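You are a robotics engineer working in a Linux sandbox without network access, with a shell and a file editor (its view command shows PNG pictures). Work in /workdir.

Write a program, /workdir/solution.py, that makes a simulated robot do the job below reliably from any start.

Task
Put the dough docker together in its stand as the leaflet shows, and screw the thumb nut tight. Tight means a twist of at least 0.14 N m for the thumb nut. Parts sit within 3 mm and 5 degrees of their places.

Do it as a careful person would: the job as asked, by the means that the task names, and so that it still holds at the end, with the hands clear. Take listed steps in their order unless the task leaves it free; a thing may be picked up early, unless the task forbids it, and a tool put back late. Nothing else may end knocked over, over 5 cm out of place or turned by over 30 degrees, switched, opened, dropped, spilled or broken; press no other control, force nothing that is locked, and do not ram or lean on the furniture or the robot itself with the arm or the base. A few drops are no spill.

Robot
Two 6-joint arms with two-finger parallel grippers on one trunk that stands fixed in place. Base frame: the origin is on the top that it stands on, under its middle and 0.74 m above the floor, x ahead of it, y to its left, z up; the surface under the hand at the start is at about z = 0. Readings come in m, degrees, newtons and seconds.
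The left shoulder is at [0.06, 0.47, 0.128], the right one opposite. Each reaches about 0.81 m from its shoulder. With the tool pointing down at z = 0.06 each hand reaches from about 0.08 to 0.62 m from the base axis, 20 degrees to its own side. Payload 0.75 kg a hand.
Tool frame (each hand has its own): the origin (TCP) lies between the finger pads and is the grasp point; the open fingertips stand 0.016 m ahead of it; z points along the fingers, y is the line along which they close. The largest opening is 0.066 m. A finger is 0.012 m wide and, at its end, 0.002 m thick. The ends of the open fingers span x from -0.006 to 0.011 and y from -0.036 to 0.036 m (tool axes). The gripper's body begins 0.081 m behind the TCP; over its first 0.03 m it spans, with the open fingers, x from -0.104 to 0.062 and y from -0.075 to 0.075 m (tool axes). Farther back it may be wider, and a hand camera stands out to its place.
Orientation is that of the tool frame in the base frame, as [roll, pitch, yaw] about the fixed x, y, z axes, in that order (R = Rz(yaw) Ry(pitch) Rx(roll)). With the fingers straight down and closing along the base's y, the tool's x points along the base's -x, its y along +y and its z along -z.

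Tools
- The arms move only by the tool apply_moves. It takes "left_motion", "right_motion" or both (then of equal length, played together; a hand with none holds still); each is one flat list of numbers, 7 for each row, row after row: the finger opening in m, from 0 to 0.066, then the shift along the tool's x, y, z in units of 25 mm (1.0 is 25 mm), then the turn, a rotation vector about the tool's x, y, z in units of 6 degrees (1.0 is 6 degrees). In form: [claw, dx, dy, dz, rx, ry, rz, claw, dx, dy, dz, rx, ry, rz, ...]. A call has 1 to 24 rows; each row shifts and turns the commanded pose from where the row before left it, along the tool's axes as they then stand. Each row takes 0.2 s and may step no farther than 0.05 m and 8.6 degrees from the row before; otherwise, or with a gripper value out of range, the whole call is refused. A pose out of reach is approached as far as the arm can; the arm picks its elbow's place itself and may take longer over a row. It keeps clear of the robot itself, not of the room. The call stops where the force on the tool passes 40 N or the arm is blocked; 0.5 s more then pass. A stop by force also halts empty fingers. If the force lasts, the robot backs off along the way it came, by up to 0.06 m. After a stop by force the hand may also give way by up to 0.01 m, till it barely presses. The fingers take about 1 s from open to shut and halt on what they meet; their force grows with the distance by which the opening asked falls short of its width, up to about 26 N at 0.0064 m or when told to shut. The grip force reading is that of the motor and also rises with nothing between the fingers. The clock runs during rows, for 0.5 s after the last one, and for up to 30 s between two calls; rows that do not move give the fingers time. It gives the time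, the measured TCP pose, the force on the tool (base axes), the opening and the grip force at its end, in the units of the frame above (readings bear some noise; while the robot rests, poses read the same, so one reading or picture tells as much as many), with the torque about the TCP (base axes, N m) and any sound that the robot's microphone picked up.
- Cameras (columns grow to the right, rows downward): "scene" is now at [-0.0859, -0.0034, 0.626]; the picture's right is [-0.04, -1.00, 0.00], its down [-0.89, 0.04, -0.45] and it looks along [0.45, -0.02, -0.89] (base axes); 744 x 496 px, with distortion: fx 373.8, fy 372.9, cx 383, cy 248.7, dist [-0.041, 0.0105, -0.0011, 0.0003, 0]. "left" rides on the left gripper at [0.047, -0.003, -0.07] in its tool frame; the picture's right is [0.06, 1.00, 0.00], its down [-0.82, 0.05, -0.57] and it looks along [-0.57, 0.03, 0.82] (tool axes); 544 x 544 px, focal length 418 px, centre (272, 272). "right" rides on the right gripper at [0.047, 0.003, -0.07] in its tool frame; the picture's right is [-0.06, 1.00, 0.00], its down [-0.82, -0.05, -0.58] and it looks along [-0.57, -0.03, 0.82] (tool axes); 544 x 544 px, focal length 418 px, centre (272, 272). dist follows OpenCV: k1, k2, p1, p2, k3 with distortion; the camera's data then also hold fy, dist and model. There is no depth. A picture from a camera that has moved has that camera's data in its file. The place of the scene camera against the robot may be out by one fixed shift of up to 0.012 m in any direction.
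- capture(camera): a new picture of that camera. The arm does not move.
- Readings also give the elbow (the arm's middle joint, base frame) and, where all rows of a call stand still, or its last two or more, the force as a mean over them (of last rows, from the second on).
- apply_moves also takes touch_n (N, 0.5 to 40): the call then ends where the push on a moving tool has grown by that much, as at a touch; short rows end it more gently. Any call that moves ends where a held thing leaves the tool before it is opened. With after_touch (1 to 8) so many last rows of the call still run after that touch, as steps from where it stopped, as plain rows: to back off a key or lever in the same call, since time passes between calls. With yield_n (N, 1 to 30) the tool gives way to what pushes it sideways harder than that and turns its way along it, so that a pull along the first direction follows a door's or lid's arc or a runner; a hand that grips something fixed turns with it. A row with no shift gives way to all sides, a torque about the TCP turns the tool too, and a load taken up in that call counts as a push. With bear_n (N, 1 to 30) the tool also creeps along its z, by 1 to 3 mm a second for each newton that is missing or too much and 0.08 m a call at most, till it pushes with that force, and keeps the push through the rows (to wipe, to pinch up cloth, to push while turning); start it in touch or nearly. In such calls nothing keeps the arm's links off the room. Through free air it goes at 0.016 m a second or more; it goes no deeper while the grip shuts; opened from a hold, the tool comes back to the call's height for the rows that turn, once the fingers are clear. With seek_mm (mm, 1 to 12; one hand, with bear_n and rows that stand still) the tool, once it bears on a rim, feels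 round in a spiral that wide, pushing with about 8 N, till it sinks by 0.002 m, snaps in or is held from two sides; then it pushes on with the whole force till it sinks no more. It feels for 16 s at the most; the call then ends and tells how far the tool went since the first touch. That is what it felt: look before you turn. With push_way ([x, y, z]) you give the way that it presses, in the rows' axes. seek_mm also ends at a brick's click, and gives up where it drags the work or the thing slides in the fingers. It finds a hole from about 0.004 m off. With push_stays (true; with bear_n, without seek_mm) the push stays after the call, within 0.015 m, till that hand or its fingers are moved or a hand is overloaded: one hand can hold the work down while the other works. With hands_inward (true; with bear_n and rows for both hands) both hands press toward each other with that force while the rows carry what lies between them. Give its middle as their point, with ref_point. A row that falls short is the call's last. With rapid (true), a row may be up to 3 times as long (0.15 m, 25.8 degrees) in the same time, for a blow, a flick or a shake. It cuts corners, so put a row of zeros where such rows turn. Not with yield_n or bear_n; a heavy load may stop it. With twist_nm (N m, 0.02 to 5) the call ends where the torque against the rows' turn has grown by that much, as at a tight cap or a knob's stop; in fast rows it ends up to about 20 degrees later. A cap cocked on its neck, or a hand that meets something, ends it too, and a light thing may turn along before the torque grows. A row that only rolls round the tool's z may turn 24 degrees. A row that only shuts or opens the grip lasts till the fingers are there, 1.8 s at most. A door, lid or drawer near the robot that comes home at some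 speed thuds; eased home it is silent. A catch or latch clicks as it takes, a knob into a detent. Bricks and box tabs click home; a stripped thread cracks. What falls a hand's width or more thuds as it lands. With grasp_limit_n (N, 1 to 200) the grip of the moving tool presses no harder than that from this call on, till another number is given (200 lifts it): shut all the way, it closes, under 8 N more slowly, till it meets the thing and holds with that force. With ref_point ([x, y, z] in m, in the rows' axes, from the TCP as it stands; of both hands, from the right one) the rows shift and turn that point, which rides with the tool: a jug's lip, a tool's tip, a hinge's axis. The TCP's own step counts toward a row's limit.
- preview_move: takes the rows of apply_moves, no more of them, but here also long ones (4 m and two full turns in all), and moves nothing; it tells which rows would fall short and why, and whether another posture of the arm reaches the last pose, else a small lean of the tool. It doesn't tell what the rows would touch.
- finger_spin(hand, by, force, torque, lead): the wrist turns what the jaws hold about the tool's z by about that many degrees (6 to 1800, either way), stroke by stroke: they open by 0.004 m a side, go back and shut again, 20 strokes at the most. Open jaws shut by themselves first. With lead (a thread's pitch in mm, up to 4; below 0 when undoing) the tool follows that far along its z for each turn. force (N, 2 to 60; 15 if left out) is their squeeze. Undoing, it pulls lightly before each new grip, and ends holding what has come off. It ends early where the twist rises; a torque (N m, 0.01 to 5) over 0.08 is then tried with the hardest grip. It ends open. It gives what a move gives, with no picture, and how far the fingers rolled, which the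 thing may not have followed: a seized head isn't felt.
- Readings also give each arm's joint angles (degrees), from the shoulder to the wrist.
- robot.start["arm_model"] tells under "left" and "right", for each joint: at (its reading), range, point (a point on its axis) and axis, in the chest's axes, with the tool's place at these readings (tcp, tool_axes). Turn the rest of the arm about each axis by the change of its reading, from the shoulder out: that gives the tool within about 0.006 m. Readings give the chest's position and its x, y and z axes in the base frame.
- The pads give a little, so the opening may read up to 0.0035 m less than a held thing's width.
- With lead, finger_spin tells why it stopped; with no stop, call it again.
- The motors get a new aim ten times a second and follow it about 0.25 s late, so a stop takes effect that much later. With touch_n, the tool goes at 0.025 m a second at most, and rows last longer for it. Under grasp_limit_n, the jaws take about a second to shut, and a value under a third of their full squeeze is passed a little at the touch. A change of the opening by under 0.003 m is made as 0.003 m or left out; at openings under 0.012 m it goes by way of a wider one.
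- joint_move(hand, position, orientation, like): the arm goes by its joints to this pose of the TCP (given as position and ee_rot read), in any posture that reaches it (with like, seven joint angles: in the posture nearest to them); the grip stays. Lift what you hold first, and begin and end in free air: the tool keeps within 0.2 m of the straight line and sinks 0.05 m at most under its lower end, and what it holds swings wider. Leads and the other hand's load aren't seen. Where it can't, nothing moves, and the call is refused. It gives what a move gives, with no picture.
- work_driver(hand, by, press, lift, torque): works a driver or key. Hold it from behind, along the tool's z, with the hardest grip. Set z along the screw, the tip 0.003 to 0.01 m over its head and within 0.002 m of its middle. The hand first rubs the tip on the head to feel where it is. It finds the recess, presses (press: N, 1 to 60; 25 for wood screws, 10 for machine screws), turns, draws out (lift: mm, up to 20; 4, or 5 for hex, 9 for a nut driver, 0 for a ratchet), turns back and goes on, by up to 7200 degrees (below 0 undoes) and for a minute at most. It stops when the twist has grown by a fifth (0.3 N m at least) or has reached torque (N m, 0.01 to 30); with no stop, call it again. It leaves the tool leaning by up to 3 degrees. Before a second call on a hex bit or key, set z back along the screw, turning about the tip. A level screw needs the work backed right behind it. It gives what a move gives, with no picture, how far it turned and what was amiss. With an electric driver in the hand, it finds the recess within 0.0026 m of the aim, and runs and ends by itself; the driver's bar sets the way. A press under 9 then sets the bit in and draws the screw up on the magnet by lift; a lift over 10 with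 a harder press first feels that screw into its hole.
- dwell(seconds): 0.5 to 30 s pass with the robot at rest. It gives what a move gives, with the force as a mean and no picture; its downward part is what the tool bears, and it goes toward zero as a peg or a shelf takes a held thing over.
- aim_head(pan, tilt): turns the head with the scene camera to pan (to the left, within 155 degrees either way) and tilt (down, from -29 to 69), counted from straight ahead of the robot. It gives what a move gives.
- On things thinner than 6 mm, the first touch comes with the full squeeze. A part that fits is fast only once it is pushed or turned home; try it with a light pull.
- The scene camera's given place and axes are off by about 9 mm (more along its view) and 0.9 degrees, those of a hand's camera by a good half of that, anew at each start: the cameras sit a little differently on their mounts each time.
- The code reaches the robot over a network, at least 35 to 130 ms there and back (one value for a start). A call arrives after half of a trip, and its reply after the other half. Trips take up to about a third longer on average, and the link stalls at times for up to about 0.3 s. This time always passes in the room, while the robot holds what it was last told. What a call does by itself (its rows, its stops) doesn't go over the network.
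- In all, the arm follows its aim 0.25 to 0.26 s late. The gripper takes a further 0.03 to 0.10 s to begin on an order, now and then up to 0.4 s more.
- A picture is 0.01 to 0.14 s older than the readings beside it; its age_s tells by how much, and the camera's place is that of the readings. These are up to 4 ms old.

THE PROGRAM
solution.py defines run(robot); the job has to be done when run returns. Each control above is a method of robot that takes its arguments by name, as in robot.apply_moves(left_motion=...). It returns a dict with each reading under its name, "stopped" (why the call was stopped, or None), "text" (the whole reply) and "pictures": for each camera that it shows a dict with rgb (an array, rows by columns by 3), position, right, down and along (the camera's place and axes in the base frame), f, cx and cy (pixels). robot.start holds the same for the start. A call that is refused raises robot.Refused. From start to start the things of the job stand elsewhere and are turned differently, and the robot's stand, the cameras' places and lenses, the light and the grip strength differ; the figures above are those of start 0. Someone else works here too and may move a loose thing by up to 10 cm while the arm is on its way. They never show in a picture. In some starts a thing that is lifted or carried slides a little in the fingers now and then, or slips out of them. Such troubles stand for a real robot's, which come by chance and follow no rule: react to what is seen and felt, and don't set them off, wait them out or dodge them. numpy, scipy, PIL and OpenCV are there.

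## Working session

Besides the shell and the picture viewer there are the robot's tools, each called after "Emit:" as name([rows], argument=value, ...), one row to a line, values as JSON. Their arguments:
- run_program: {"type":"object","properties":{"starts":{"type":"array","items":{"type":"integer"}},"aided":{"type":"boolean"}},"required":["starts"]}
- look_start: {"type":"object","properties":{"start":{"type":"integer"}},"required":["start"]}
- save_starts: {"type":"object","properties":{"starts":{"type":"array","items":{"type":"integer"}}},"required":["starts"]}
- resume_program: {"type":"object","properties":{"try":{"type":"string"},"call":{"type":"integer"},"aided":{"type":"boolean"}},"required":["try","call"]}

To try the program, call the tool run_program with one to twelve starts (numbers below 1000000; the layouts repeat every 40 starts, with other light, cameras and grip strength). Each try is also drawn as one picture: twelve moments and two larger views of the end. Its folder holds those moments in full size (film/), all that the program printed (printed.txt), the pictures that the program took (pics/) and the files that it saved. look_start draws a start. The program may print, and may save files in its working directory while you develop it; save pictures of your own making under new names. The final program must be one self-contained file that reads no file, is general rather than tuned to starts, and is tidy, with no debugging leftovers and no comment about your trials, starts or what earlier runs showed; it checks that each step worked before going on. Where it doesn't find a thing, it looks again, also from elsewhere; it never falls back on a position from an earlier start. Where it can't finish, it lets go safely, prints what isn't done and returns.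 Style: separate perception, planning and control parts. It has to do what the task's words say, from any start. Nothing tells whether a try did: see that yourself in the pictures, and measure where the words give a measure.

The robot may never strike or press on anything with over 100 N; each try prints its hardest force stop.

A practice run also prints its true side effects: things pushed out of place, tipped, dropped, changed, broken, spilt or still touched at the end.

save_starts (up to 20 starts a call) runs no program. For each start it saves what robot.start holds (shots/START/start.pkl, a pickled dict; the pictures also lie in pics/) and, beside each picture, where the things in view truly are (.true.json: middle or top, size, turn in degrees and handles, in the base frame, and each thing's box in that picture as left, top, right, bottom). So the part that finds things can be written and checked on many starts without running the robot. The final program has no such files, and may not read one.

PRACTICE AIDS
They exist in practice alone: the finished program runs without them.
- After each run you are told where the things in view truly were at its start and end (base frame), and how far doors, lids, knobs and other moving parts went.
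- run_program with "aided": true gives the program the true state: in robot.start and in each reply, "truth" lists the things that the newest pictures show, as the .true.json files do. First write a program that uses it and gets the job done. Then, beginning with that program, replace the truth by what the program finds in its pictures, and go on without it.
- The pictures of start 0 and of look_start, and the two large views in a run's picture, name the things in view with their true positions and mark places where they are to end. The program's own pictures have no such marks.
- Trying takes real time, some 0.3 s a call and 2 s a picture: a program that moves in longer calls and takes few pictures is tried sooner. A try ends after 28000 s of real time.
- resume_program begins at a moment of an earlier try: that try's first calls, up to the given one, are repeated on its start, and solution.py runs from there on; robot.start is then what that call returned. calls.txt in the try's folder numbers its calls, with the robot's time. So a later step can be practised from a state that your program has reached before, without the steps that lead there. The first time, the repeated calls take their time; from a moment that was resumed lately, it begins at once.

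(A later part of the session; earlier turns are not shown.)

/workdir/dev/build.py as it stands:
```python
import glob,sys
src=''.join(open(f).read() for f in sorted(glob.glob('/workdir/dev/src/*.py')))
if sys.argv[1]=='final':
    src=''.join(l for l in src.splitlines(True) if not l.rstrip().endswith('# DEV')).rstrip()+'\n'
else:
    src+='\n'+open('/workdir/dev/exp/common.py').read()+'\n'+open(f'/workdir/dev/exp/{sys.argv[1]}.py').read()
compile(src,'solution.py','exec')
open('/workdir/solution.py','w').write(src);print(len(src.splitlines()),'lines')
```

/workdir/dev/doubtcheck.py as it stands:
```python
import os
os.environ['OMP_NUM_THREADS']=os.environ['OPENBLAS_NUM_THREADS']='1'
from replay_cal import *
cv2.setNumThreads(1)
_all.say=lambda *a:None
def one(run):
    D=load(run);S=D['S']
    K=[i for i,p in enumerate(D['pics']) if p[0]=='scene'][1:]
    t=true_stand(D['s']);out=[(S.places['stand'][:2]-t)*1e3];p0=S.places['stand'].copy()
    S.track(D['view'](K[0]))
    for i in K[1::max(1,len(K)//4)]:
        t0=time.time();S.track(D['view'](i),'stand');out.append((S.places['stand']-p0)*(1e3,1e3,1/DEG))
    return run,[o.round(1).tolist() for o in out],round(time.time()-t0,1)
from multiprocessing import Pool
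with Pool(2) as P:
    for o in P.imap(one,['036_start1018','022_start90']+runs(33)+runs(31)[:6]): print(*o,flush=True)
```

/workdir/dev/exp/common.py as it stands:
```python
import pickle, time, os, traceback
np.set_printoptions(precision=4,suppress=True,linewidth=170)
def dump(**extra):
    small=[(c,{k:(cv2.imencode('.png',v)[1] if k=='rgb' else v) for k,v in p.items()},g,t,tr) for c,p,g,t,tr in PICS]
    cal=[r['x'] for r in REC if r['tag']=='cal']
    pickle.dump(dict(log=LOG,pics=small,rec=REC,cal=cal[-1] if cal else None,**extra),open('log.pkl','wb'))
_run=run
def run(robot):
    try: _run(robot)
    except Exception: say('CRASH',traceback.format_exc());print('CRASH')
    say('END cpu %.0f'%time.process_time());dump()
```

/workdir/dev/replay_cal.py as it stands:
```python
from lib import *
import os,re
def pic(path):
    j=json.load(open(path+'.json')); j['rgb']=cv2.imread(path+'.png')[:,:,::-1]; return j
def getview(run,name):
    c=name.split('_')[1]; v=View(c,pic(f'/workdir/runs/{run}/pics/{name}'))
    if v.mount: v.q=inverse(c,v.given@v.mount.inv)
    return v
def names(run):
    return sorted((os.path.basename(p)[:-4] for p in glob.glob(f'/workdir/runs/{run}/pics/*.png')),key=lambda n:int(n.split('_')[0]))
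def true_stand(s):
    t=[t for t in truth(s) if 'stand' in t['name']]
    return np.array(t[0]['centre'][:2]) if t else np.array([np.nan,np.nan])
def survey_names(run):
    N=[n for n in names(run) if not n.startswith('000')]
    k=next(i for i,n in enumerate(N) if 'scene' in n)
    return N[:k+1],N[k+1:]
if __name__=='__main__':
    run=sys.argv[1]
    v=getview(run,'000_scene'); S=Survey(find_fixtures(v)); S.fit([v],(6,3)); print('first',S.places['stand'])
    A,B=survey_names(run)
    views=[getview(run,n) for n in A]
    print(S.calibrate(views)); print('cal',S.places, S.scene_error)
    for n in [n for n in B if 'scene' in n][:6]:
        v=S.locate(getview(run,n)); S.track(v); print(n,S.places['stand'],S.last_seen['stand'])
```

```bash
cd /workdir; for s in 1017 1021 1023 1028; do echo == $s; cat runs/035_start$s/printed.txt | cut -c1-200; done; grep -h "left the tool\|leaves the tool\|SETBACK" runs/033_start*/say.txt runs/031_start*/say.txt | cut -c1-170 | sed 's/^[0-9]* #[-0-9]* //' | sort | uniq -c | sort -rn | head -20
```

```text
== 1017
Setback: the left arm was stopped: stopped in row 3 (left hand): the held thing left the tool; the commanded pose is now the measured one.
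The docker is put together; the nut was tightened with 0.19 N m.
== 1021
Setback: the left arm was stopped: stopped in row 18 (left hand): the held thing left the tool; the commanded pose is now the measured one.
Setback: the left arm was stopped: stopped in row 15 (left hand): the held thing left the tool; the commanded pose is now the measured one.
Setback: there is no pin wheel where one seemed to lie.
The docker is put together; the nut was tightened with 0.19 N m.
== 1023
Setback: the left arm was stopped: stopped in row 15 (left hand): the held thing left the tool; the commanded pose is now the measured one.
Setback: the pin wheel does not sit well in the fingers.
The docker is put together; the nut was tightened with 0.20 N m.
== 1028
Setback: the left arm was stopped: stopped in row 12 (left hand): the held thing left the tool; the commanded pose is now the measured one.
The docker is put together; the nut was tightened with 0.19 N m.
     12 SETBACK the thumb nut does not go on the axle
     12 SETBACK no end bush is to be found 
      9 SETBACK there is no thumb nut where one seemed to lie 
      6 SETBACK there is no thumb nut where one seemed to lie
      3 SETBACK the right arm finds no way 
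      3 SETBACK the pin wheel does not sit well in the fingers 
      2 SETBACK there is no spacer ring where one seemed to lie 
      2 SETBACK there is no end bush where one seemed to lie
      2 SETBACK the right arm was stopped: stopped in row 4 (right hand): the held thing left the tool; the commanded pose is now the measured one
      2 SETBACK the right arm was stopped: out of reach
      2 SETBACK the fingers missed the pin wheel 
      1 SETBACK there is no pin wheel where one seemed to lie 
      1 SETBACK there is no pin wheel where one seemed to lie
      1 SETBACK the thumb nut is no longer where it was 
      1 SETBACK the spacer ring is no longer where it was 
      1 SETBACK the right arm was stopped: stopped in row 6 (right hand): the held thing left the tool; the commanded pose is now the measured one
      1 SETBACK the right arm was stopped: stopped in row 5 (right hand): the held thing left the tool; the commanded pose is now the measured one
      1 SETBACK the right arm was stopped: stopped in row 18 (right hand): the held thing left the tool; the commanded pose is now the measured one
      1 SETBACK the right arm was stopped: stopped in row 16 (right hand): the held thing left the tool; the commanded pose is now the measured one
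      1 SETBACK the right arm finds no way
```

```bash
cd /workdir/dev; sed -i 's/^cv2.setNumThreads(1)$/cv2.setNumThreads(1); import _all/' doubtcheck.py; python3 doubtcheck.py
```

```text
036_start1018 [[1.6, -42.0], [0.6, 43.2, 0.1]] 0.8
022_start90 [[5.6, -56.0], [0.5, 56.4, 0.1], [0.5, 56.4, 0.1], [0.5, 56.4, 0.1], [0.5, 56.4, 0.1], [0.5, 56.4, 0.1]] 0.7
033_start800 [[1.2, -1.4], [0.0, 0.0, 0.0], [0.0, 0.0, 0.0], [0.0, 0.0, 0.0], [0.0, 0.0, 0.0]] 0.7
033_start802 [[4.3, -2.5], [0.0, 0.0, 0.0], [0.0, 0.0, 0.0], [0.0, 0.0, 0.0], [0.0, 0.0, 0.0], [0.0, 0.0, 0.0]] 0.8
033_start803 [[4.8, 1.7], [0.0, 0.0, 0.0], [0.0, 0.0, 0.0], [0.0, 0.0, 0.0], [0.0, 0.0, 0.0], [0.0, 0.0, 0.0]] 0.8
033_start804 [[1.7, -0.7], [0.0, 0.0, 0.0], [0.0, 0.0, 0.0], [0.0, 0.0, 0.0], [0.0, 0.0, 0.0]] 0.8
033_start807 [[1.9, 0.3], [0.0, 0.0, 0.0], [0.0, 0.0, 0.0], [0.0, 0.0, 0.0], [0.0, 0.0, 0.0]] 0.8
033_start808 [[6.7, 0.7], [0.0, 0.0, 0.0], [0.0, 0.0, 0.0], [0.0, 0.0, 0.0], [0.0, 0.0, 0.0], [0.0, 0.0, 0.0]] 0.8
033_start810 [[6.8, -2.8], [0.0, 0.0, 0.0], [0.0, 0.0, 0.0], [0.0, 0.0, 0.0], [0.0, 0.0, 0.0]] 0.8
033_start811 [[3.2, 1.9], [0.0, 0.0, 0.0], [0.0, 0.0, 0.0], [0.0, 0.0, 0.0], [0.0, 0.0, 0.0]] 0.8
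033_start813 [[-0.9, -2.4], [0.0, 0.0, 0.0], [0.0, 0.0, 0.0], [0.0, 0.0, 0.0], [0.0, 0.0, 0.0], [0.0, 0.0, 0.0]] 0.9
033_start815 [[5.4, -1.8], [0.0, 0.0, 0.0], [0.0, 0.0, 0.0], [0.0, 0.0, 0.0], [0.0, 0.0, 0.0]] 0.8
033_start832 [[11.3, -1.0], [0.0, 0.0, 0.0], [0.0, 0.0, 0.0], [0.0, 0.0, 0.0], [0.0, 0.0, 0.0], [0.0, 0.0, 0.0]] 0.8
033_start837 [[4.3, 1.4], [0.0, 0.0, 0.0], [0.0, 0.0, 0.0], [0.0, 0.0, 0.0], [0.0, 0.0, 0.0], [0.0, 0.0, 0.0]] 0.8
031_start412 [[4.8, 0.2], [0.0, 0.0, 0.0], [0.0, 0.0, 0.0], [0.0, 0.0, 0.0], [0.0, 0.0, 0.0], [0.0, 0.0, 0.0]] 0.8
031_start414 [[5.1, 0.4], [0.0, 0.0, 0.0], [0.0, 0.0, 0.0], [0.0, 0.0, 0.0], [0.0, 0.0, 0.0], [0.0, 0.0, 0.0]] 0.8
031_start417 [[0.4, -1.3], [0.0, 0.0, 0.0], [0.0, 0.0, 0.0], [0.0, 0.0, 0.0], [0.0, 0.0, 0.0]] 0.8
031_start419 [[2.3, 3.5], [0.0, 0.0, 0.0], [0.0, 0.0, 0.0], [0.0, 0.0, 0.0], [0.0, 0.0, 0.0], [0.0, 0.0, 0.0]] 1.0
031_start423 [[-0.9, 2.7], [0.0, 0.0, 0.0], [0.0, 0.0, 0.0], [0.0, 0.0, 0.0], [0.0, 0.0, 0.0], [0.0, 0.0, 0.0]] 0.8
031_start429 [[6.6, 0.9], [0.0, 0.0, 0.0], [0.0, 0.0, 0.0], [0.0, 0.0, 0.0], [0.0, 0.0, 0.0]] 0.8
```

```bash
cd /workdir/dev; python3 build.py final; diff /tmp/solution_035.py ../solution.py; cp ../solution.py /tmp/solution_037.py; rm -rf /tmp/src_037; cp -r src /tmp/src_037; ls -d ../runs/*start10[234]* | sed 's/.*start//' | sort -n | tr '\n' ' '
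```

```text
2255 lines
492a493,503
>     @staticmethod
>     def _limits(view, reach):
>         """The bodies to match in a view, and how many pixels off their edges may be sought.
> 
>         The stand waits until the boards have brought the fit close: from afar their edges pass for its ends.
>         """
>         if view.camera == "scene":
>             return dict.fromkeys(BODIES, min(reach, 10))
>         limits = {"blue": reach, "yellow": reach, "fingers": min(reach, 10)}
>         return {**limits, "stand": reach} if reach <= 15 else limits
> 
507,511c518,519
<             matches = []
<             for view in map(self.locate, views):
<                 names = BODIES if view.camera == "scene" else BODIES[:3] + ("fingers",)
<                 limits = {name: min(reach, 10) if name == "fingers" or view.camera == "scene" else reach for name in names}
<                 matches += filter(None, (self._match(view, name, limits[name]) for name in names))
---
>             matches = list(filter(None, (self._match(view, name, limit) for view in map(self.locate, views)
>                                          for name, limit in self._limits(view, reach).items())))
544,545c552,553
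<     def track(self, view):
<         """Let the fixtures' places follow whatever has moved since the last scene picture."""
---
>     def track(self, view, doubted=None):
>         """Let the fixtures' places follow whatever has moved since the last scene picture; one in doubt is sought afresh."""
549c557
<             if agreeing < 0.5 * usual:
---
>             if agreeing < 0.5 * usual or name == doubted:
552c560
<                 place, agreeing = self._fit_body(view, name, rough)
---
>                 place, agreeing = max((place, agreeing), self._fit_body(view, name, rough), key=lambda fit: fit[1])
1215c1223
<     def update(self, view):
---
>     def update(self, view, doubted=None):
1217c1225
<         self.survey.track(view)
---
>         self.survey.track(view, doubted)
1754c1762
<     def scan(self):
---
>     def scan(self, doubted=None):
1756c1764
<         self.bench.update(self.bench.survey.locate(self.scene_view()))
---
>         self.bench.update(self.bench.survey.locate(self.scene_view()), doubted)
2047c2055
<                 self.scan()
---
>                 self.scan(doubted="stand")
104 1020 1021 1022 1023 1024 1025 1026 1027 1028 
```

Emit:
run_program(starts=[1029,1030,1031,1032,1033,1034,1035,1036,1037,1038,1039,1040], aided=false)

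```text
start 1029: the program ran to its end; ended at 1101 s after 824 calls; force stops 0; side effects: none; picture: runs/037_start1029/film.png
truly, at the start (base frame, m): end bush middle [0.186, -0.167, 0.013], turned 129.0 degrees; pin wheel middle [0.115, 0.149, 0.014], turned 142.0 degrees; spacer ring middle [0.219, -0.274, 0.013], turned -137.0 degrees; pin wheel middle [0.072, 0.287, 0.014], turned -90.0 degrees; spacer ring middle [-0.026, -0.314, 0.01], turned 131.0 degrees; pin wheel middle [0.004, 0.269, 0.014], turned 0.0 degrees; spacer ring middle [0.006, -0.241, 0.013], turned -40.0 degrees; pin wheel middle [0.148, 0.295, 0.014], turned 110.0 degrees; spacer ring middle [0.149, -0.241, 0.013], turned 13.0 degrees; pin wheel middle [0.218, 0.2, 0.014], turned -122.0 degrees; end bush middle [0.107, -0.326, 0.01], turned 109.0 degrees; thumb nut middle [0.083, -0.218, 0.017], turned 65.0 degrees; docker handle middle [0.167, -0.025, 0.084], turned -90.0 degrees; dough docker leaflet middle [0.389, 0.01, 0.133], turned -88.0 degrees; docker stand middle [0.167, -0.01, 0.045], turned -90.0 degrees; yellow parts board middle [0.109, -0.244, 0.004], turned -83.0 degrees
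truly, at the end (base frame, m): end bush middle [0.167, 0.06, 0.03], turned 85.0 degrees; pin wheel middle [0.167, 0.061, 0.084], turned -120.0 degrees; pin wheel middle [0.167, 0.06, 0.106], turned 2.0 degrees; pin wheel middle [0.167, 0.06, 0.128], turned 118.0 degrees; pin wheel middle [0.168, 0.06, 0.063], turned -90.0 degrees; pin wheel middle [0.167, 0.06, 0.041], turned 149.0 degrees; end bush middle [0.167, 0.06, 0.139], turned -43.0 degrees; thumb nut middle [0.167, 0.06, 0.154], turned -12.0 degrees; yellow parts board middle [0.109, -0.244, 0.004], turned -83.0 degrees; blue wheel board middle [0.116, 0.237, 0.004], turned -90.0 degrees; napkin middle [0.312, -0.521, 0.016], its own corners [[0.352, -0.553, 0.001], [0.3, -0.612, 0.016], [0.208, -0.491, 0.001], [0.41, -0.395, 0.001]], 34% lying open; dough docker leaflet middle [0.389, 0.01, 0.133], turned -88.0 degrees; docker handle middle [0.167, -0.024, 0.084], turned -90.0 degrees; docker stand middle [0.167, -0.01, 0.045], turned -90.0 degrees
The docker is put together; the nut was tightened with 0.19 N m.

start 1030: the program ran to its end; ended at 1224 s after 923 calls; force stops 0; side effects: none; picture: runs/037_start1030/film.png
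truly, at the start (base frame, m): end bush middle [0.181, -0.274, 0.013], turned -171.0 degrees; pin wheel middle [0.019, 0.212, 0.014], turned -8.0 degrees; spacer ring middle [0.229, -0.303, 0.01], turned -24.0 degrees; pin wheel middle [0.121, 0.288, 0.014], turned 165.0 degrees; spacer ring middle [0.091, -0.166, 0.013], turned -76.0 degrees; pin wheel middle [0.106, 0.207, 0.014], turned 145.0 degrees; spacer ring middle [0.005, -0.319, 0.01], turned 75.0 degrees; pin wheel middle [-0.001, 0.294, 0.014], turned 44.0 degrees; spacer ring middle [0.232, -0.156, 0.013], turned -53.0 degrees; pin wheel middle [0.212, 0.194, 0.014], turned -91.0 degrees; end bush middle [0.003, -0.219, 0.013], turned 37.0 degrees; thumb nut middle [0.166, -0.22, 0.017], turned 169.0 degrees; dough docker leaflet middle [0.394, 0.079, 0.133], turned -85.0 degrees; docker handle middle [0.167, -0.025, 0.084], turned -90.0 degrees; docker stand middle [0.167, -0.01, 0.045], turned -90.0 degrees; yellow parts board middle [0.104, -0.231, 0.004], turned -86.0 degrees
truly, at the end (base frame, m): end bush middle [0.167, 0.059, 0.03], turned 12.0 degrees; pin wheel middle [0.167, 0.059, 0.106], turned 149.0 degrees; pin wheel middle [0.167, 0.059, 0.063], turned -57.0 degrees; pin wheel middle [0.167, 0.059, 0.084], turned -122.0 degrees; pin wheel middle [0.167, 0.059, 0.128], turned 178.0 degrees; pin wheel middle [0.167, 0.059, 0.041], turned 84.0 degrees; end bush middle [0.167, 0.059, 0.139], turned -7.0 degrees; thumb nut middle [0.167, 0.059, 0.154], turned 58.0 degrees; dough docker leaflet middle [0.394, 0.079, 0.133], turned -85.0 degrees; blue wheel board middle [0.125, 0.242, 0.004], turned -91.0 degrees; napkin middle [0.312, -0.521, 0.016], its own corners [[0.352, -0.553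, 0.001], [0.3, -0.612, 0.016], [0.208, -0.491, 0.001], [0.41, -0.395, 0.001]], 34% lying open; yellow parts board middle [0.104, -0.231, 0.004], turned -86.0 degrees; docker handle middle [0.167, -0.025, 0.084], turned -90.0 degrees; docker stand middle [0.167, -0.01, 0.045], turned -90.0 degrees
Setback: the left arm was stopped: stopped in row 6 (left hand): the held thing left the tool; the commanded pose is now the measured one.
Setback: the left arm was stopped: stopped in row 4 (left hand): the held thing left the tool; the commanded pose is now the measured one.
The docker is put together; the nut was tightened with 0.20 N m.

start 1031: the program ran to its end; ended at 1281 s after 958 calls; force stops 0; side effects: none; picture: runs/037_start1031/film.png
truly, at the start (base frame, m): end bush middle [0.029, -0.162, 0.01], turned 27.0 degrees; pin wheel middle [0.008, 0.181, 0.014], turned -179.0 degrees; spacer ring middle [0.226, -0.199, 0.013], turned -5.0 degrees; pin wheel middle [0.009, 0.304, 0.014], turned -99.0 degrees; spacer ring middle [-0.039, -0.214, 0.01], turned 100.0 degrees; pin wheel middle [0.092, 0.171, 0.014], turned -174.0 degrees; spacer ring middle [0.084, -0.182, 0.013], turned -112.0 degrees; pin wheel middle [0.096, 0.291, 0.014], turned -62.0 degrees; spacer ring middle [0.165, -0.303, 0.013], turned 89.0 degrees; pin wheel middle [0.208, 0.152, 0.014], turned -101.0 degrees; end bush middle [0.228, -0.325, 0.009], turned 164.0 degrees; thumb nut middle [0.158, -0.171, 0.017], turned 158.0 degrees; dough docker leaflet middle [0.365, 0.019, 0.133], turned -89.0 degrees; docker handle middle [0.167, -0.024, 0.084], turned -90.0 degrees; docker stand middle [0.167, -0.01, 0.045], turned -90.0 degrees; blue wheel board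 middle [0.1, 0.244, 0.004], turned -91.0 degrees
truly, at the end (base frame, m): end bush middle [0.167, 0.06, 0.139], turned -13.0 degrees; pin wheel middle [0.167, 0.06, 0.084], turned -28.0 degrees; pin wheel middle [0.167, 0.06, 0.106], turned 94.0 degrees; pin wheel middle [0.167, 0.059, 0.128], turned 0.0 degrees; pin wheel middle [0.167, 0.06, 0.063], turned 31.0 degrees; pin wheel middle [0.167, 0.06, 0.041], turned 63.0 degrees; end bush middle [0.167, 0.06, 0.03], turned 9.0 degrees; thumb nut middle [0.167, 0.06, 0.154], turned 129.0 degrees; yellow parts board middle [0.108, -0.243, 0.004], turned -88.0 degrees; napkin middle [0.312, -0.521, 0.016], its own corners [[0.353, -0.553, 0.001], [0.301, -0.612, 0.016], [0.208, -0.491, 0.001], [0.41, -0.395, 0.001]], 34% lying open; blue wheel board middle [0.1, 0.243, 0.004], turned -90.0 degrees; dough docker leaflet middle [0.365, 0.019, 0.133], turned -89.0 degrees; docker handle middle [0.167, -0.025, 0.084], turned -90.0 degrees; docker stand middle [0.167, -0.01, 0.045], turned -90.0 degrees
Setback: the left arm was stopped: stopped in row 3 (left hand): the held thing left the tool; the commanded pose is now the measured one.
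Setback: the pin wheel does not sit well in the fingers.
Setback: the left arm was stopped: stopped in row 3 (left hand): the held thing left the tool; the commanded pose is now the measured one.
The docker is put together; the nut was tightened with 0.19 N m.

start 1032: the program ran to its end; ended at 1000 s after 804 calls; force stops 0; side effects: none; picture: runs/037_start1032/film.png
truly, at the start (base frame, m): end bush middle [0.151, -0.249, 0.013], turned -65.0 degrees; pin wheel middle [-0.016, 0.253, 0.014], turned 114.0 degrees; spacer ring middle [0.175, -0.186, 0.013], turned -45.0 degrees; pin wheel middle [0.072, 0.287, 0.014], turned -90.0 degrees; spacer ring middle [0.116, -0.302, 0.013], turned 60.0 degrees; pin wheel middle [0.103, 0.147, 0.014], turned 101.0 degrees; spacer ring middle [0.081, -0.21, 0.013], turned -109.0 degrees; pin wheel middle [0.162, 0.287, 0.014], turned -90.0 degrees; spacer ring middle [0.229, -0.159, 0.01], turned 114.0 degrees; pin wheel middle [0.226, 0.153, 0.014], turned -127.0 degrees; end bush middle [-0.023, -0.292, 0.013], turned 118.0 degrees; thumb nut middle [-0.015, -0.2, 0.017], turned 6.0 degrees; dough docker leaflet middle [0.392, 0.003, 0.133], turned -91.0 degrees; docker handle middle [0.167, -0.024, 0.084], turned -90.0 degrees; docker stand middle [0.167, -0.01, 0.045], turned -90.0 degrees; blue wheel board middle [0.117, 0.24, 0.004], turned -90.0 degrees
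truly, at the end (base frame, m): pin wheel middle [0.167, 0.06, 0.128], turned -121.0 degrees; pin wheel middle [0.167, 0.06, 0.106], turned 0.0 degrees; pin wheel middle [0.167, 0.06, 0.084], turned 167.0 degrees; pin wheel middle [0.167, 0.06, 0.063], turned -121.0 degrees; pin wheel middle [0.167, 0.06, 0.041], turned -90.0 degrees; end bush middle [0.167, 0.06, 0.139], turned 29.0 degrees; thumb nut middle [0.167, 0.059, 0.154], turned -48.0 degrees; blue wheel board middle [0.117, 0.24, 0.004], turned -90.0 degrees; napkin middle [0.312, -0.521, 0.016], its own corners [[0.353, -0.553, 0.001], [0.301, -0.612, 0.016], [0.208, -0.491, 0.001], [0.41, -0.395, 0.001]], 34% lying open; yellow parts board middle [0.106, -0.24, 0.004], turned -90.0 degrees; dough docker leaflet middle [0.392, 0.003, 0.133], turned -91.0 degrees; docker handle middle [0.167, -0.025, 0.084], turned -90.0 degrees; docker stand middle [0.167, -0.01, 0.045], turned -90.0 degrees
The docker is put together; the nut was tightened with 0.27 N m.

start 1033: the program ran to its end; ended at 1044 s after 781 calls; force stops 0; side effects: none; picture: runs/037_start1033/film.png
truly, at the start (base frame, m): end bush middle [0.065, -0.211, 0.011], turned 65.0 degrees; pin wheel middle [0.079, 0.143, 0.014], turned -90.0 degrees; spacer ring middle [0.204, -0.371, 0.01], turned 162.0 degrees; pin wheel middle [0.101, 0.254, 0.014], turned 80.0 degrees; spacer ring middle [0.112, -0.296, 0.013], turned 125.0 degrees; pin wheel middle [0.147, 0.102, 0.014], turned 7.0 degrees; spacer ring middle [0.288, -0.219, 0.013], turned -103.0 degrees; pin wheel middle [0.212, 0.237, 0.014], turned -90.0 degrees; spacer ring middle [0.267, -0.371, 0.01], turned -29.0 degrees; pin wheel middle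 [0.255, 0.143, 0.014], turned -90.0 degrees; end bush middle [0.194, -0.248, 0.013], turned -142.0 degrees; thumb nut middle [0.06, -0.277, 0.017], turned 101.0 degrees; dough docker leaflet middle [0.438, -0.003, 0.133], turned -87.0 degrees; docker handle middle [0.217, -0.075, 0.084], turned -90.0 degrees; docker stand middle [0.217, -0.06, 0.045], turned -90.0 degrees; blue wheel board middle [0.167, 0.19, 0.004], turned -90.0 degrees
truly, at the end (base frame, m): end bush middle [0.217, 0.01, 0.139], turned 43.0 degrees; pin wheel middle [0.217, 0.01, 0.128], turned -29.0 degrees; pin wheel middle [0.217, 0.01, 0.106], turned 179.0 degrees; pin wheel middle [0.217, 0.01, 0.084], turned 89.0 degrees; pin wheel middle [0.217, 0.01, 0.063], turned 149.0 degrees; pin wheel middle [0.217, 0.01, 0.041], turned 150.0 degrees; end bush middle [0.217, 0.01, 0.03], turned 121.0 degrees; thumb nut middle [0.217, 0.01, 0.154], turned -8.0 degrees; yellow parts board middle [0.157, -0.291, 0.004], turned -90.0 degrees; docker handle middle [0.217, -0.075, 0.084], turned -90.0 degrees; blue wheel board middle [0.167, 0.19, 0.004], turned -90.0 degrees; docker stand middle [0.217, -0.06, 0.045], turned -90.0 degrees; dough docker leaflet middle [0.438, -0.003, 0.133], turned -87.0 degrees; napkin middle [0.362, -0.571, 0.016], its own corners [[0.402, -0.603, 0.001], [0.35, -0.662, 0.016], [0.258, -0.541, 0.001], [0.46, -0.445, 0.001]], 34% lying open
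The docker is put together; the nut was tightened with 0.20 N m.

start 1034: the program ran to its end; ended at 1171 s after 961 calls; force stops 0; side effects: none; picture: runs/037_start1034/film.png
truly, at the start (base frame, m): end bush middle [0.047, -0.22, 0.013], turned 138.0 degrees; pin wheel middle [-0.017, 0.237, 0.014], turned 7.0 degrees; spacer ring middle [0.17, -0.197, 0.013], turned 90.0 degrees; pin wheel middle [0.072, 0.287, 0.014], turned -90.0 degrees; spacer ring middle [0.174, -0.305, 0.013], turned 82.0 degrees; pin wheel middle [0.12, 0.146, 0.014], turned 89.0 degrees; spacer ring middle [0.097, -0.171, 0.013], turned 104.0 degrees; pin wheel middle [0.162, 0.287, 0.014], turned -90.0 degrees; spacer ring middle [0.229, -0.175, 0.013], turned -138.0 degrees; pin wheel middle [0.205, 0.193, 0.014], turned -90.0 degrees; end bush middle [-0.036, -0.302, 0.01], turned -162.0 degrees; thumb nut middle [0.075, -0.281, 0.017], turned -172.0 degrees; docker handle middle [0.167, -0.024, 0.084], turned -90.0 degrees; dough docker leaflet middle [0.388, -0.004, 0.133], turned -86.0 degrees; docker stand middle [0.167, -0.01, 0.045], turned -90.0 degrees; blue wheel board middle [0.117, 0.24, 0.004], turned -90.0 degrees
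truly, at the end (base frame, m): end bush middle [0.168, 0.061, 0.03], turned 104.0 degrees; pin wheel middle [0.168, 0.06, 0.128], turned 119.0 degrees; pin wheel middle [0.167, 0.06, 0.106], turned -2.0 degrees; pin wheel middle [0.167, 0.06, 0.084], turned 154.0 degrees; pin wheel middle [0.168, 0.06, 0.063], turned -125.0 degrees; pin wheel middle [0.168, 0.06, 0.041], turned -148.0 degrees; end bush middle [0.168, 0.06, 0.139], turned 56.0 degrees; thumb nut middle [0.167, 0.06, 0.154], turned 101.0 degrees; blue wheel board middle [0.117, 0.24, 0.004], turned -90.0 degrees; yellow parts board middle [0.107, -0.24, 0.004], turned -90.0 degrees; napkin middle [0.312, -0.521, 0.016], its own corners [[0.353, -0.553, 0.001], [0.301, -0.612, 0.016], [0.208, -0.491, 0.001], [0.41, -0.395, 0.001]], 34% lying open; docker handle middle [0.167, -0.024, 0.084], turned -90.0 degrees; dough docker leaflet middle [0.388, -0.004, 0.133], turned -86.0 degrees; docker stand middle [0.167, -0.01, 0.045], turned -90.0 degrees
Setback: the right arm was stopped: out of reach.
Setback: the right arm was stopped: out of reach.
The docker is put together; the nut was tightened with 0.19 N m.

start 1035: the program ran to its end; ended at 1277 s after 1005 calls; force stops 0; side effects: none; picture: runs/037_start1035/film.png
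truly, at the start (base frame, m): end bush middle [0.059, -0.212, 0.012], turned -109.0 degrees; pin wheel middle [0.028, 0.137, 0.013], turned -75.0 degrees; spacer ring middle [0.298, -0.24, 0.01], turned -99.0 degrees; pin wheel middle [0.038, 0.241, 0.014], turned 129.0 degrees; spacer ring middle [0.265, -0.344, 0.013], turned 30.0 degrees; pin wheel middle [0.183, 0.113, 0.014], turned 8.0 degrees; spacer ring middle [0.16, -0.21, 0.01], turned -149.0 degrees; pin wheel middle [0.212, 0.237, 0.014], turned -90.0 degrees; spacer ring middle [0.29, -0.293, 0.013], turned 163.0 degrees; pin wheel middle [0.272, 0.14, 0.014], turned -82.0 degrees; end bush middle [0.123, -0.326, 0.013], turned -153.0 degrees; thumb nut middle [0.234, -0.197, 0.013], turned 175.0 degrees; docker handle middle [0.217, -0.075, 0.084], turned -90.0 degrees; dough docker leaflet middle [0.437, -0.025, 0.133], turned -87.0 degrees; docker stand middle [0.217, -0.06, 0.045], turned -90.0 degrees; blue wheel board middle [0.167, 0.19, 0.004], turned -90.0 degrees
truly, at the end (base frame, m): end bush middle [0.217, 0.01, 0.139], turned -169.0 degrees; pin wheel middle [0.216, 0.01, 0.128], turned 63.0 degrees; pin wheel middle [0.217, 0.009, 0.106], turned -50.0 degrees; pin wheel middle [0.217, 0.01, 0.084], turned 134.0 degrees; pin wheel middle [0.217, 0.009, 0.063], turned 153.0 degrees; pin wheel middle [0.217, 0.01, 0.041], turned 143.0 degrees; end bush middle [0.217, 0.01, 0.03], turned 35.0 degrees; thumb nut middle [0.217, 0.01, 0.154], turned 51.0 degrees; yellow parts board middle [0.157, -0.294, 0.004], turned -92.0 degrees; docker handle middle [0.217, -0.075, 0.084], turned -90.0 degrees; blue wheel board middle [0.166, 0.191, 0.004], turned -90.0 degrees; docker stand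 middle [0.217, -0.06, 0.045], turned -90.0 degrees; dough docker leaflet middle [0.437, -0.025, 0.133], turned -87.0 degrees; napkin middle [0.362, -0.571, 0.016], its own corners [[0.402, -0.603, 0.001], [0.35, -0.662, 0.016], [0.258, -0.541, 0.001], [0.46, -0.445, 0.001]], 34% lying open
Setback: the thumb nut does not sit well in the fingers.
Setback: there is no thumb nut where one seemed to lie.
The docker is put together; the nut was tightened with 0.20 N m.

start 1036: the program ran to its end; ended at 1136 s after 854 calls; force stops 0; side effects: none; picture: runs/037_start1036/film.png
truly, at the start (base frame, m): end bush middle [0.252, -0.224, 0.013], turned 44.0 degrees; pin wheel middle [0.034, 0.132, 0.014], turned 96.0 degrees; spacer ring middle [0.048, -0.222, 0.013], turned -107.0 degrees; pin wheel middle [0.068, 0.24, 0.014], turned 45.0 degrees; spacer ring middle [0.132, -0.353, 0.013], turned 125.0 degrees; pin wheel middle [0.177, 0.108, 0.014], turned -137.0 degrees; spacer ring middle [0.11, -0.252, 0.013], turned 43.0 degrees; pin wheel middle [0.192, 0.204, 0.014], turned -164.0 degrees; spacer ring middle [0.281, -0.372, 0.01], turned 16.0 degrees; pin wheel middle [0.272, 0.144, 0.014], turned -82.0 degrees; end bush middle [0.02, -0.304, 0.013], turned -171.0 degrees; thumb nut middle [0.194, -0.204, 0.014], turned -101.0 degrees; dough docker leaflet middle [0.437, 0.034, 0.133], turned -95.0 degrees; docker handle middle [0.217, -0.075, 0.084], turned -90.0 degrees; docker stand middle [0.217, -0.06, 0.045], turned -90.0 degrees; yellow parts board middle [0.156, -0.282, 0.004], turned -97.0 degrees
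truly, at the end (base frame, m): end bush middle [0.217, 0.01, 0.03], turned -57.0 degrees; pin wheel middle [0.217, 0.01, 0.128], turned 122.0 degrees; pin wheel middle [0.217, 0.01, 0.063], turned 129.0 degrees; pin wheel middle [0.217, 0.01, 0.106], turned -2.0 degrees; pin wheel middle [0.217, 0.01, 0.041], turned 120.0 degrees; pin wheel middle [0.217, 0.01, 0.084], turned -180.0 degrees; end bush middle [0.217, 0.01, 0.139], turned 69.0 degrees; thumb nut middle [0.217, 0.01, 0.154], turned -65.0 degrees; docker handle middle [0.217, -0.074, 0.084], turned -90.0 degrees; yellow parts board middle [0.154, -0.283, 0.004], turned -97.0 degrees; blue wheel board middle [0.157, 0.189, 0.004], turned -83.0 degrees; docker stand middle [0.217, -0.06, 0.045], turned -90.0 degrees; dough docker leaflet middle [0.437, 0.034, 0.133], turned -95.0 degrees; napkin middle [0.362, -0.571, 0.016], its own corners [[0.402, -0.603, 0.001], [0.35, -0.662, 0.016], [0.258, -0.541, 0.001], [0.46, -0.445, 0.001]], 34% lying open
Setback: the fingers missed the pin wheel.
Setback: the left arm was stopped: stopped in row 4 (left hand): the held thing left the tool; the commanded pose is now the measured one.
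Setback: the left arm was stopped: stopped in row 4 (left hand): the held thing left the tool; the commanded pose is now the measured one.
The docker is put together; the nut was tightened with 0.25 N m.

start 1037: the program ran to its end; ended at 1216 s after 921 calls; force stops 0; side effects: none; picture: runs/037_start1037/film.png
truly, at the start (base frame, m): end bush middle [0.259, -0.232, 0.013], turned 113.0 degrees; pin wheel middle [0.031, 0.3, 0.014], turned -19.0 degrees; spacer ring middle [0.137, -0.186, 0.013], turned -27.0 degrees; pin wheel middle [0.049, 0.225, 0.014], turned 12.0 degrees; spacer ring middle [0.05, -0.109, 0.009], turned 27.0 degrees; pin wheel middle [0.165, 0.226, 0.014], turned -86.0 degrees; spacer ring middle [0.023, -0.273, 0.01], turned -115.0 degrees; pin wheel middle [0.214, 0.313, 0.014], turned 41.0 degrees; spacer ring middle [0.228, -0.124, 0.013], turned 126.0 degrees; pin wheel middle [0.24, 0.211, 0.014], turned -94.0 degrees; end bush middle [0.132, -0.109, 0.01], turned 40.0 degrees; thumb nut middle [0.037, -0.192, 0.017], turned -12.0 degrees; docker handle middle [0.217, 0.026, 0.084], turned -90.0 degrees; dough docker leaflet middle [0.445, 0.041, 0.133], turned -83.0 degrees; yellow parts board middle [0.156, -0.19, 0.004], turned -88.0 degrees; docker stand middle [0.217, 0.04, 0.045], turned -90.0 degrees
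truly, at the end (base frame, m): end bush middle [0.218, 0.11, 0.03], turned -119.0 degrees; pin wheel middle [0.217, 0.11, 0.106], turned -179.0 degrees; pin wheel middle [0.218, 0.11, 0.128], turned -125.0 degrees; pin wheel middle [0.218, 0.11, 0.084], turned -179.0 degrees; pin wheel middle [0.217, 0.11, 0.063], turned 30.0 degrees; pin wheel middle [0.218, 0.11, 0.041], turned -1.0 degrees; end bush middle [0.218, 0.11, 0.139], turned 11.0 degrees; thumb nut middle [0.217, 0.11, 0.154], turned -61.0 degrees; blue wheel board middle [0.162, 0.273, 0.004], turned -86.0 degrees; napkin middle [0.362, -0.471, 0.016], its own corners [[0.403, -0.503, 0.001], [0.351, -0.562, 0.016], [0.258, -0.441, 0.001], [0.46, -0.345, 0.001]], 34% lying open; yellow parts board middle [0.158, -0.188, 0.004], turned -89.0 degrees; dough docker leaflet middle [0.445, 0.041, 0.133], turned -83.0 degrees; docker handle middle [0.217, 0.025, 0.084], turned -90.0 degrees; docker stand middle [0.217, 0.04, 0.045], turned -90.0 degrees
Setback: the right arm finds no way.
Setback: the left arm was stopped: stopped in row 6 (left hand): the held thing left the tool; the commanded pose is now the measured one.
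Setback: the left arm was stopped: stopped in row 1 (left hand): the held thing left the tool; the commanded pose is now the measured one.
Setback: the right arm finds no way.
Setback: the pin wheel does not sit well in the fingers.
The docker is put together; the nut was tightened with 0.20 N m.

start 1038: the program ran to its end; ended at 1078 s after 855 calls; force stops 0; side effects: none; picture: runs/037_start1038/film.png
truly, at the start (base frame, m): end bush middle [0.115, -0.304, 0.013], turned 36.0 degrees; pin wheel middle [0.029, 0.193, 0.014], turned -90.0 degrees; spacer ring middle [0.069, -0.159, 0.01], turned -93.0 degrees; pin wheel middle [0.052, 0.271, 0.014], turned -89.0 degrees; spacer ring middle [0.248, -0.213, 0.01], turned -25.0 degrees; pin wheel middle [0.117, 0.193, 0.014], turned -90.0 degrees; spacer ring middle [0.081, -0.21, 0.013], turned 43.0 degrees; pin wheel middle [0.135, 0.286, 0.014], turned 127.0 degrees; spacer ring middle [-0.035, -0.222, 0.01], turned 20.0 degrees; pin wheel middle [0.221, 0.189, 0.014], turned 163.0 degrees; end bush middle [0.024, -0.259, 0.013], turned -106.0 degrees; thumb nut middle [0.183, -0.305, 0.017], turned -50.0 degrees; dough docker leaflet middle [0.394, 0.06, 0.133], turned -96.0 degrees; docker handle middle [0.167, -0.025, 0.084], turned -90.0 degrees; docker stand middle [0.167, -0.01, 0.045], turned -90.0 degrees; blue wheel board middle [0.117, 0.24, 0.004], turned -90.0 degrees
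truly, at the end (base frame, m): pin wheel middle [0.167, 0.059, 0.128], turned -153.0 degrees; pin wheel middle [0.167, 0.059, 0.106], turned -3.0 degrees; pin wheel middle [0.167, 0.059, 0.084], turned 16.0 degrees; pin wheel middle [0.167, 0.059, 0.063], turned -104.0 degrees; pin wheel middle [0.167, 0.06, 0.041], turned 53.0 degrees; end bush middle [0.167, 0.059, 0.139], turned -172.0 degrees; thumb nut middle [0.167, 0.059, 0.154], turned 152.0 degrees; dough docker leaflet middle [0.394, 0.06, 0.133], turned -96.0 degrees; blue wheel board middle [0.116, 0.241, 0.004], turned -90.0 degrees; yellow parts board middle [0.105, -0.237, 0.004], turned -91.0 degrees; napkin middle [0.312, -0.521, 0.016], its own corners [[0.352, -0.553, 0.001], [0.3, -0.612, 0.016], [0.208, -0.491, 0.001], [0.41, -0.395, 0.001]], 34% lying open; docker handle middle [0.167, -0.025, 0.084], turned -90.0 degrees; docker stand middle [0.167, -0.01, 0.045], turned -90.0 degrees
The docker is put together; the nut was tightened with 0.20 N m.

start 1039: the program ran to its end; ended at 1039 s after 798 calls; force stops 0; side effects: none; picture: runs/037_start1039/film.png
truly, at the start (base frame, m): end bush middle [0.039, -0.26, 0.013], turned 146.0 degrees; pin wheel middle [0.023, 0.177, 0.011], turned -90.0 degrees; spacer ring middle [0.212, -0.22, 0.013], turned -9.0 degrees; pin wheel middle [0.104, 0.209, 0.014], turned -94.0 degrees; spacer ring middle [0.289, -0.342, 0.01], turned 151.0 degrees; pin wheel middle [0.122, 0.122, 0.014], turned 69.0 degrees; spacer ring middle [0.295, -0.273, 0.01], turned 119.0 degrees; pin wheel middle [0.21, 0.241, 0.014], turned -86.0 degrees; spacer ring middle [0.128, -0.212, 0.013], turned -82.0 degrees; pin wheel middle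 [0.26, 0.121, 0.014], turned -17.0 degrees; end bush middle [0.072, -0.323, 0.013], turned 54.0 degrees; thumb nut middle [0.162, -0.334, 0.017], turned 107.0 degrees; dough docker leaflet middle [0.446, -0.081, 0.133], turned -92.0 degrees; docker handle middle [0.217, -0.075, 0.084], turned -90.0 degrees; yellow parts board middle [0.153, -0.285, 0.004], turned -95.0 degrees; napkin middle [0.362, -0.571, 0.016], its own corners [[0.402, -0.603, 0.001], [0.35, -0.662, 0.016], [0.258, -0.541, 0.001], [0.46, -0.445, 0.001]], 34% lying open
truly, at the end (base frame, m): end bush middle [0.217, 0.01, 0.139], turned 71.0 degrees; pin wheel middle [0.217, 0.01, 0.128], turned 60.0 degrees; pin wheel middle [0.217, 0.01, 0.106], turned 2.0 degrees; pin wheel middle [0.217, 0.01, 0.084], turned 103.0 degrees; pin wheel middle [0.217, 0.01, 0.063], turned 152.0 degrees; pin wheel middle [0.217, 0.01, 0.041], turned 45.0 degrees; end bush middle [0.217, 0.01, 0.03], turned -87.0 degrees; thumb nut middle [0.217, 0.01, 0.154], turned -80.0 degrees; yellow parts board middle [0.153, -0.286, 0.004], turned -94.0 degrees; docker handle middle [0.217, -0.074, 0.084], turned -90.0 degrees; blue wheel board middle [0.168, 0.191, 0.004], turned -86.0 degrees; dough docker leaflet middle [0.446, -0.081, 0.133], turned -92.0 degrees; docker stand middle [0.217, -0.06, 0.045], turned -90.0 degrees; napkin middle [0.362, -0.571, 0.016], its own corners [[0.402, -0.603, 0.001], [0.35, -0.662, 0.016], [0.258, -0.541, 0.001], [0.46, -0.445, 0.001]], 34% lying open
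The docker is put together; the nut was tightened with 0.24 N m.

start 1040: the program ran to its end; ended at 1151 s after 944 calls; force stops 0; side effects: none; picture: runs/037_start1040/film.png
truly, at the start (base frame, m): end bush middle [0.09, -0.158, 0.009], turned 36.0 degrees; pin wheel middle [-0.022, 0.212, 0.013], turned 72.0 degrees; spacer ring middle [0.133, -0.214, 0.013], turned -12.0 degrees; pin wheel middle [-0.008, 0.302, 0.014], turned 21.0 degrees; spacer ring middle [0.054, -0.313, 0.013], turned -81.0 degrees; pin wheel middle [0.069, 0.164, 0.014], turned 89.0 degrees; spacer ring middle [0.199, -0.312, 0.013], turned 81.0 degrees; pin wheel middle [0.162, 0.287, 0.014], turned -90.0 degrees; spacer ring middle [-0.021, -0.308, 0.01], turned -62.0 degrees; pin wheel middle [0.203, 0.159, 0.014], turned -170.0 degrees; end bush middle [0.073, -0.22, 0.013], turned 73.0 degrees; thumb nut middle [0.008, -0.171, 0.017], turned -114.0 degrees; dough docker leaflet middle [0.389, 0.037, 0.133], turned -87.0 degrees; docker handle middle [0.167, -0.025, 0.084], turned -90.0 degrees; docker stand middle [0.167, -0.01, 0.045], turned -90.0 degrees; yellow parts board middle [0.12, -0.243, 0.004], turned -91.0 degrees
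truly, at the end (base frame, m): end bush middle [0.167, 0.059, 0.03], turned 44.0 degrees; pin wheel middle [0.167, 0.06, 0.128], turned -156.0 degrees; pin wheel middle [0.167, 0.059, 0.106], turned 149.0 degrees; pin wheel middle [0.167, 0.059, 0.084], turned 150.0 degrees; pin wheel middle [0.167, 0.06, 0.063], turned 91.0 degrees; pin wheel middle [0.167, 0.059, 0.041], turned -150.0 degrees; end bush middle [0.167, 0.06, 0.139], turned -15.0 degrees; thumb nut middle [0.167, 0.06, 0.154], turned -145.0 degrees; blue wheel board middle [0.117, 0.24, 0.004], turned -90.0 degrees; yellow parts board middle [0.121, -0.246, 0.004], turned -90.0 degrees; dough docker leaflet middle [0.389, 0.037, 0.133], turned -87.0 degrees; napkin middle [0.312, -0.521, 0.016], its own corners [[0.352, -0.553, 0.001], [0.3, -0.612, 0.016], [0.208, -0.491, 0.001], [0.41, -0.395, 0.001]], 34% lying open; docker handle middle [0.167, -0.025, 0.084], turned -90.0 degrees; docker stand middle [0.167, -0.01, 0.045], turned -90.0 degrees
Setback: the end bush does not sit well in the fingers.
The docker is put together; the nut was tightened with 0.22 N m.
```

```bash
cd /workdir; cmp solution.py /tmp/solution_037.py && cmp solution.py runs/037_start1040/solution.py && echo "solution.py is the tested file"; grep -nE "DEV|truth|pickle|\bopen\(['\"f]|say\(|rec\(|start ?[0-9]{2,}|runs?/" solution.py | head; grep -n "^import\|^from" solution.py; ls runs/037_start1032/film; python3 -c "
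import cv2,glob
for f in sorted(glob.glob('runs/037_start1032/film/*'))[-3:]+['runs/037_start1032/film.png']: print(f,cv2.imread(f).shape)"
```

```text
solution.py is the tested file
11:import itertools
12:import math
14:import cv2
15:import numpy as np
16:from scipy.spatial.transform import Rotation
00_0s.png
01_49s.png
02_90s.png
03_140s.png
04_192s.png
05_291s.png
06_384s.png
07_538s.png
08_623s.png
09_742s.png
10_832s.png
11_1000s.png
runs/037_start1032/film/09_742s.png (400, 640, 3)
runs/037_start1032/film/10_832s.png (400, 640, 3)
runs/037_start1032/film/11_1000s.png (400, 640, 3)
runs/037_start1032/film.png (1000, 1280, 3)
```

View /workdir/runs/037_start1032/film.png

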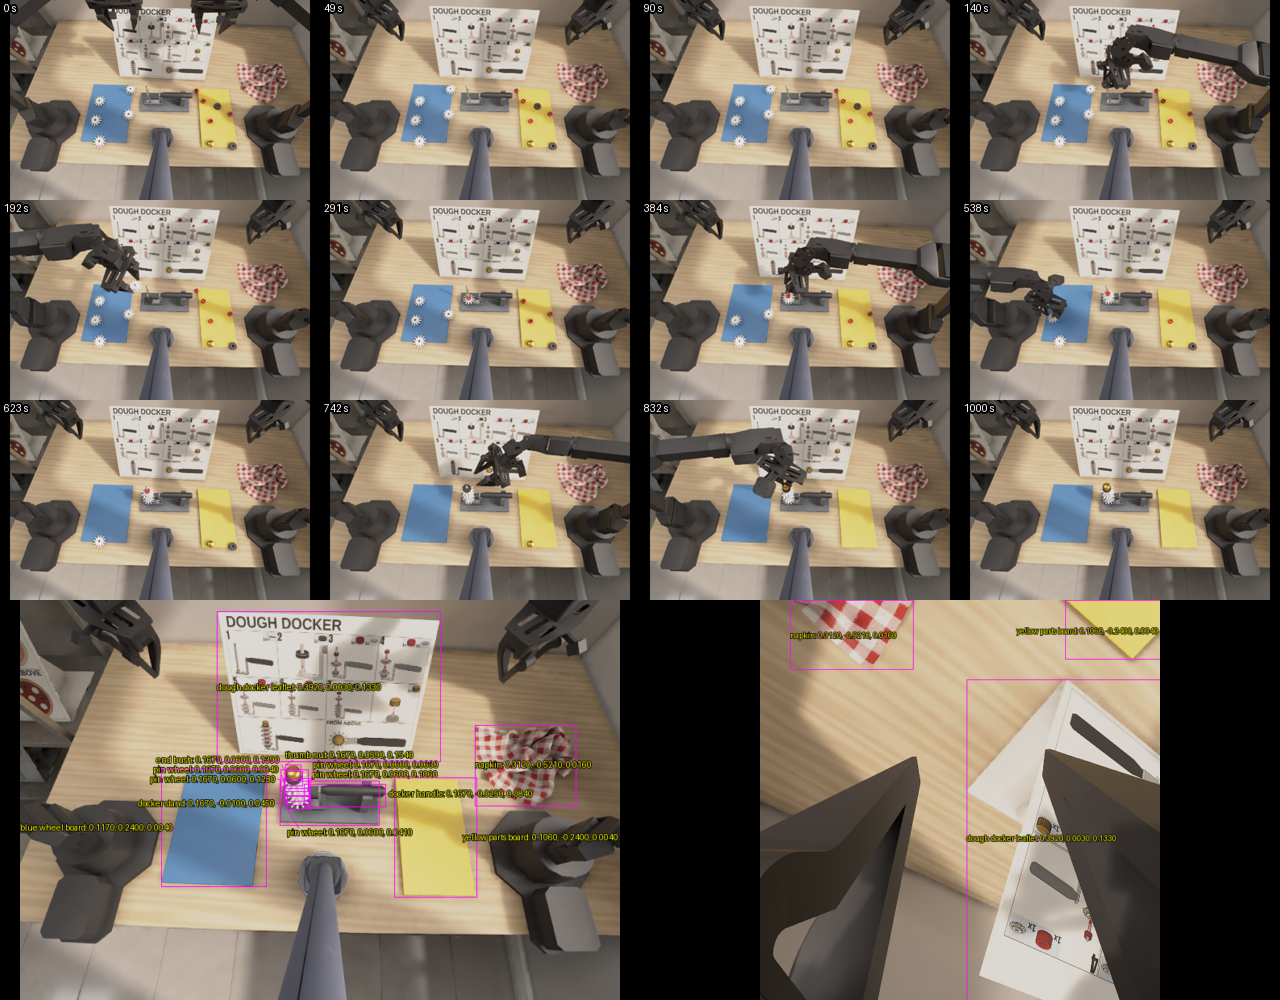

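```bash
cd /workdir; python3 - <<'EOF'
import cv2,glob,numpy as np
ims=[]
for s in range(1029,1041):
    im=cv2.imread(sorted(glob.glob(f'runs/037_start{s}/film/*'))[-1])[60:360,120:540].copy()
    cv2.putText(im,str(s),(4,18),0,0.6,(0,0,0),3);cv2.putText(im,str(s),(4,18),0,0.6,(255,255,255),1);ims.append(im)
cv2.imwrite('/tmp/ends037.png',np.vstack([np.hstack(ims[i:i+3]) for i in range(0,12,3)]))
EOF
cat runs/037_start*/printed.txt | sed 's/stopped in row [0-9]* //; s/with 0\...*//' | sort | uniq -c | sort -rn
```

```text
     12 The docker is put together; the nut was tightened 
      8 Setback: the left arm was stopped: (left hand): the held thing left the tool; the commanded pose is now the measured one.
      2 Setback: the right arm was stopped: out of reach.
      2 Setback: the right arm finds no way.
      2 Setback: the pin wheel does not sit well in the fingers.
      1 Setback: there is no thumb nut where one seemed to lie.
      1 Setback: the thumb nut does not sit well in the fingers.
      1 Setback: the fingers missed the pin wheel.
      1 Setback: the end bush does not sit well in the fingers.
```

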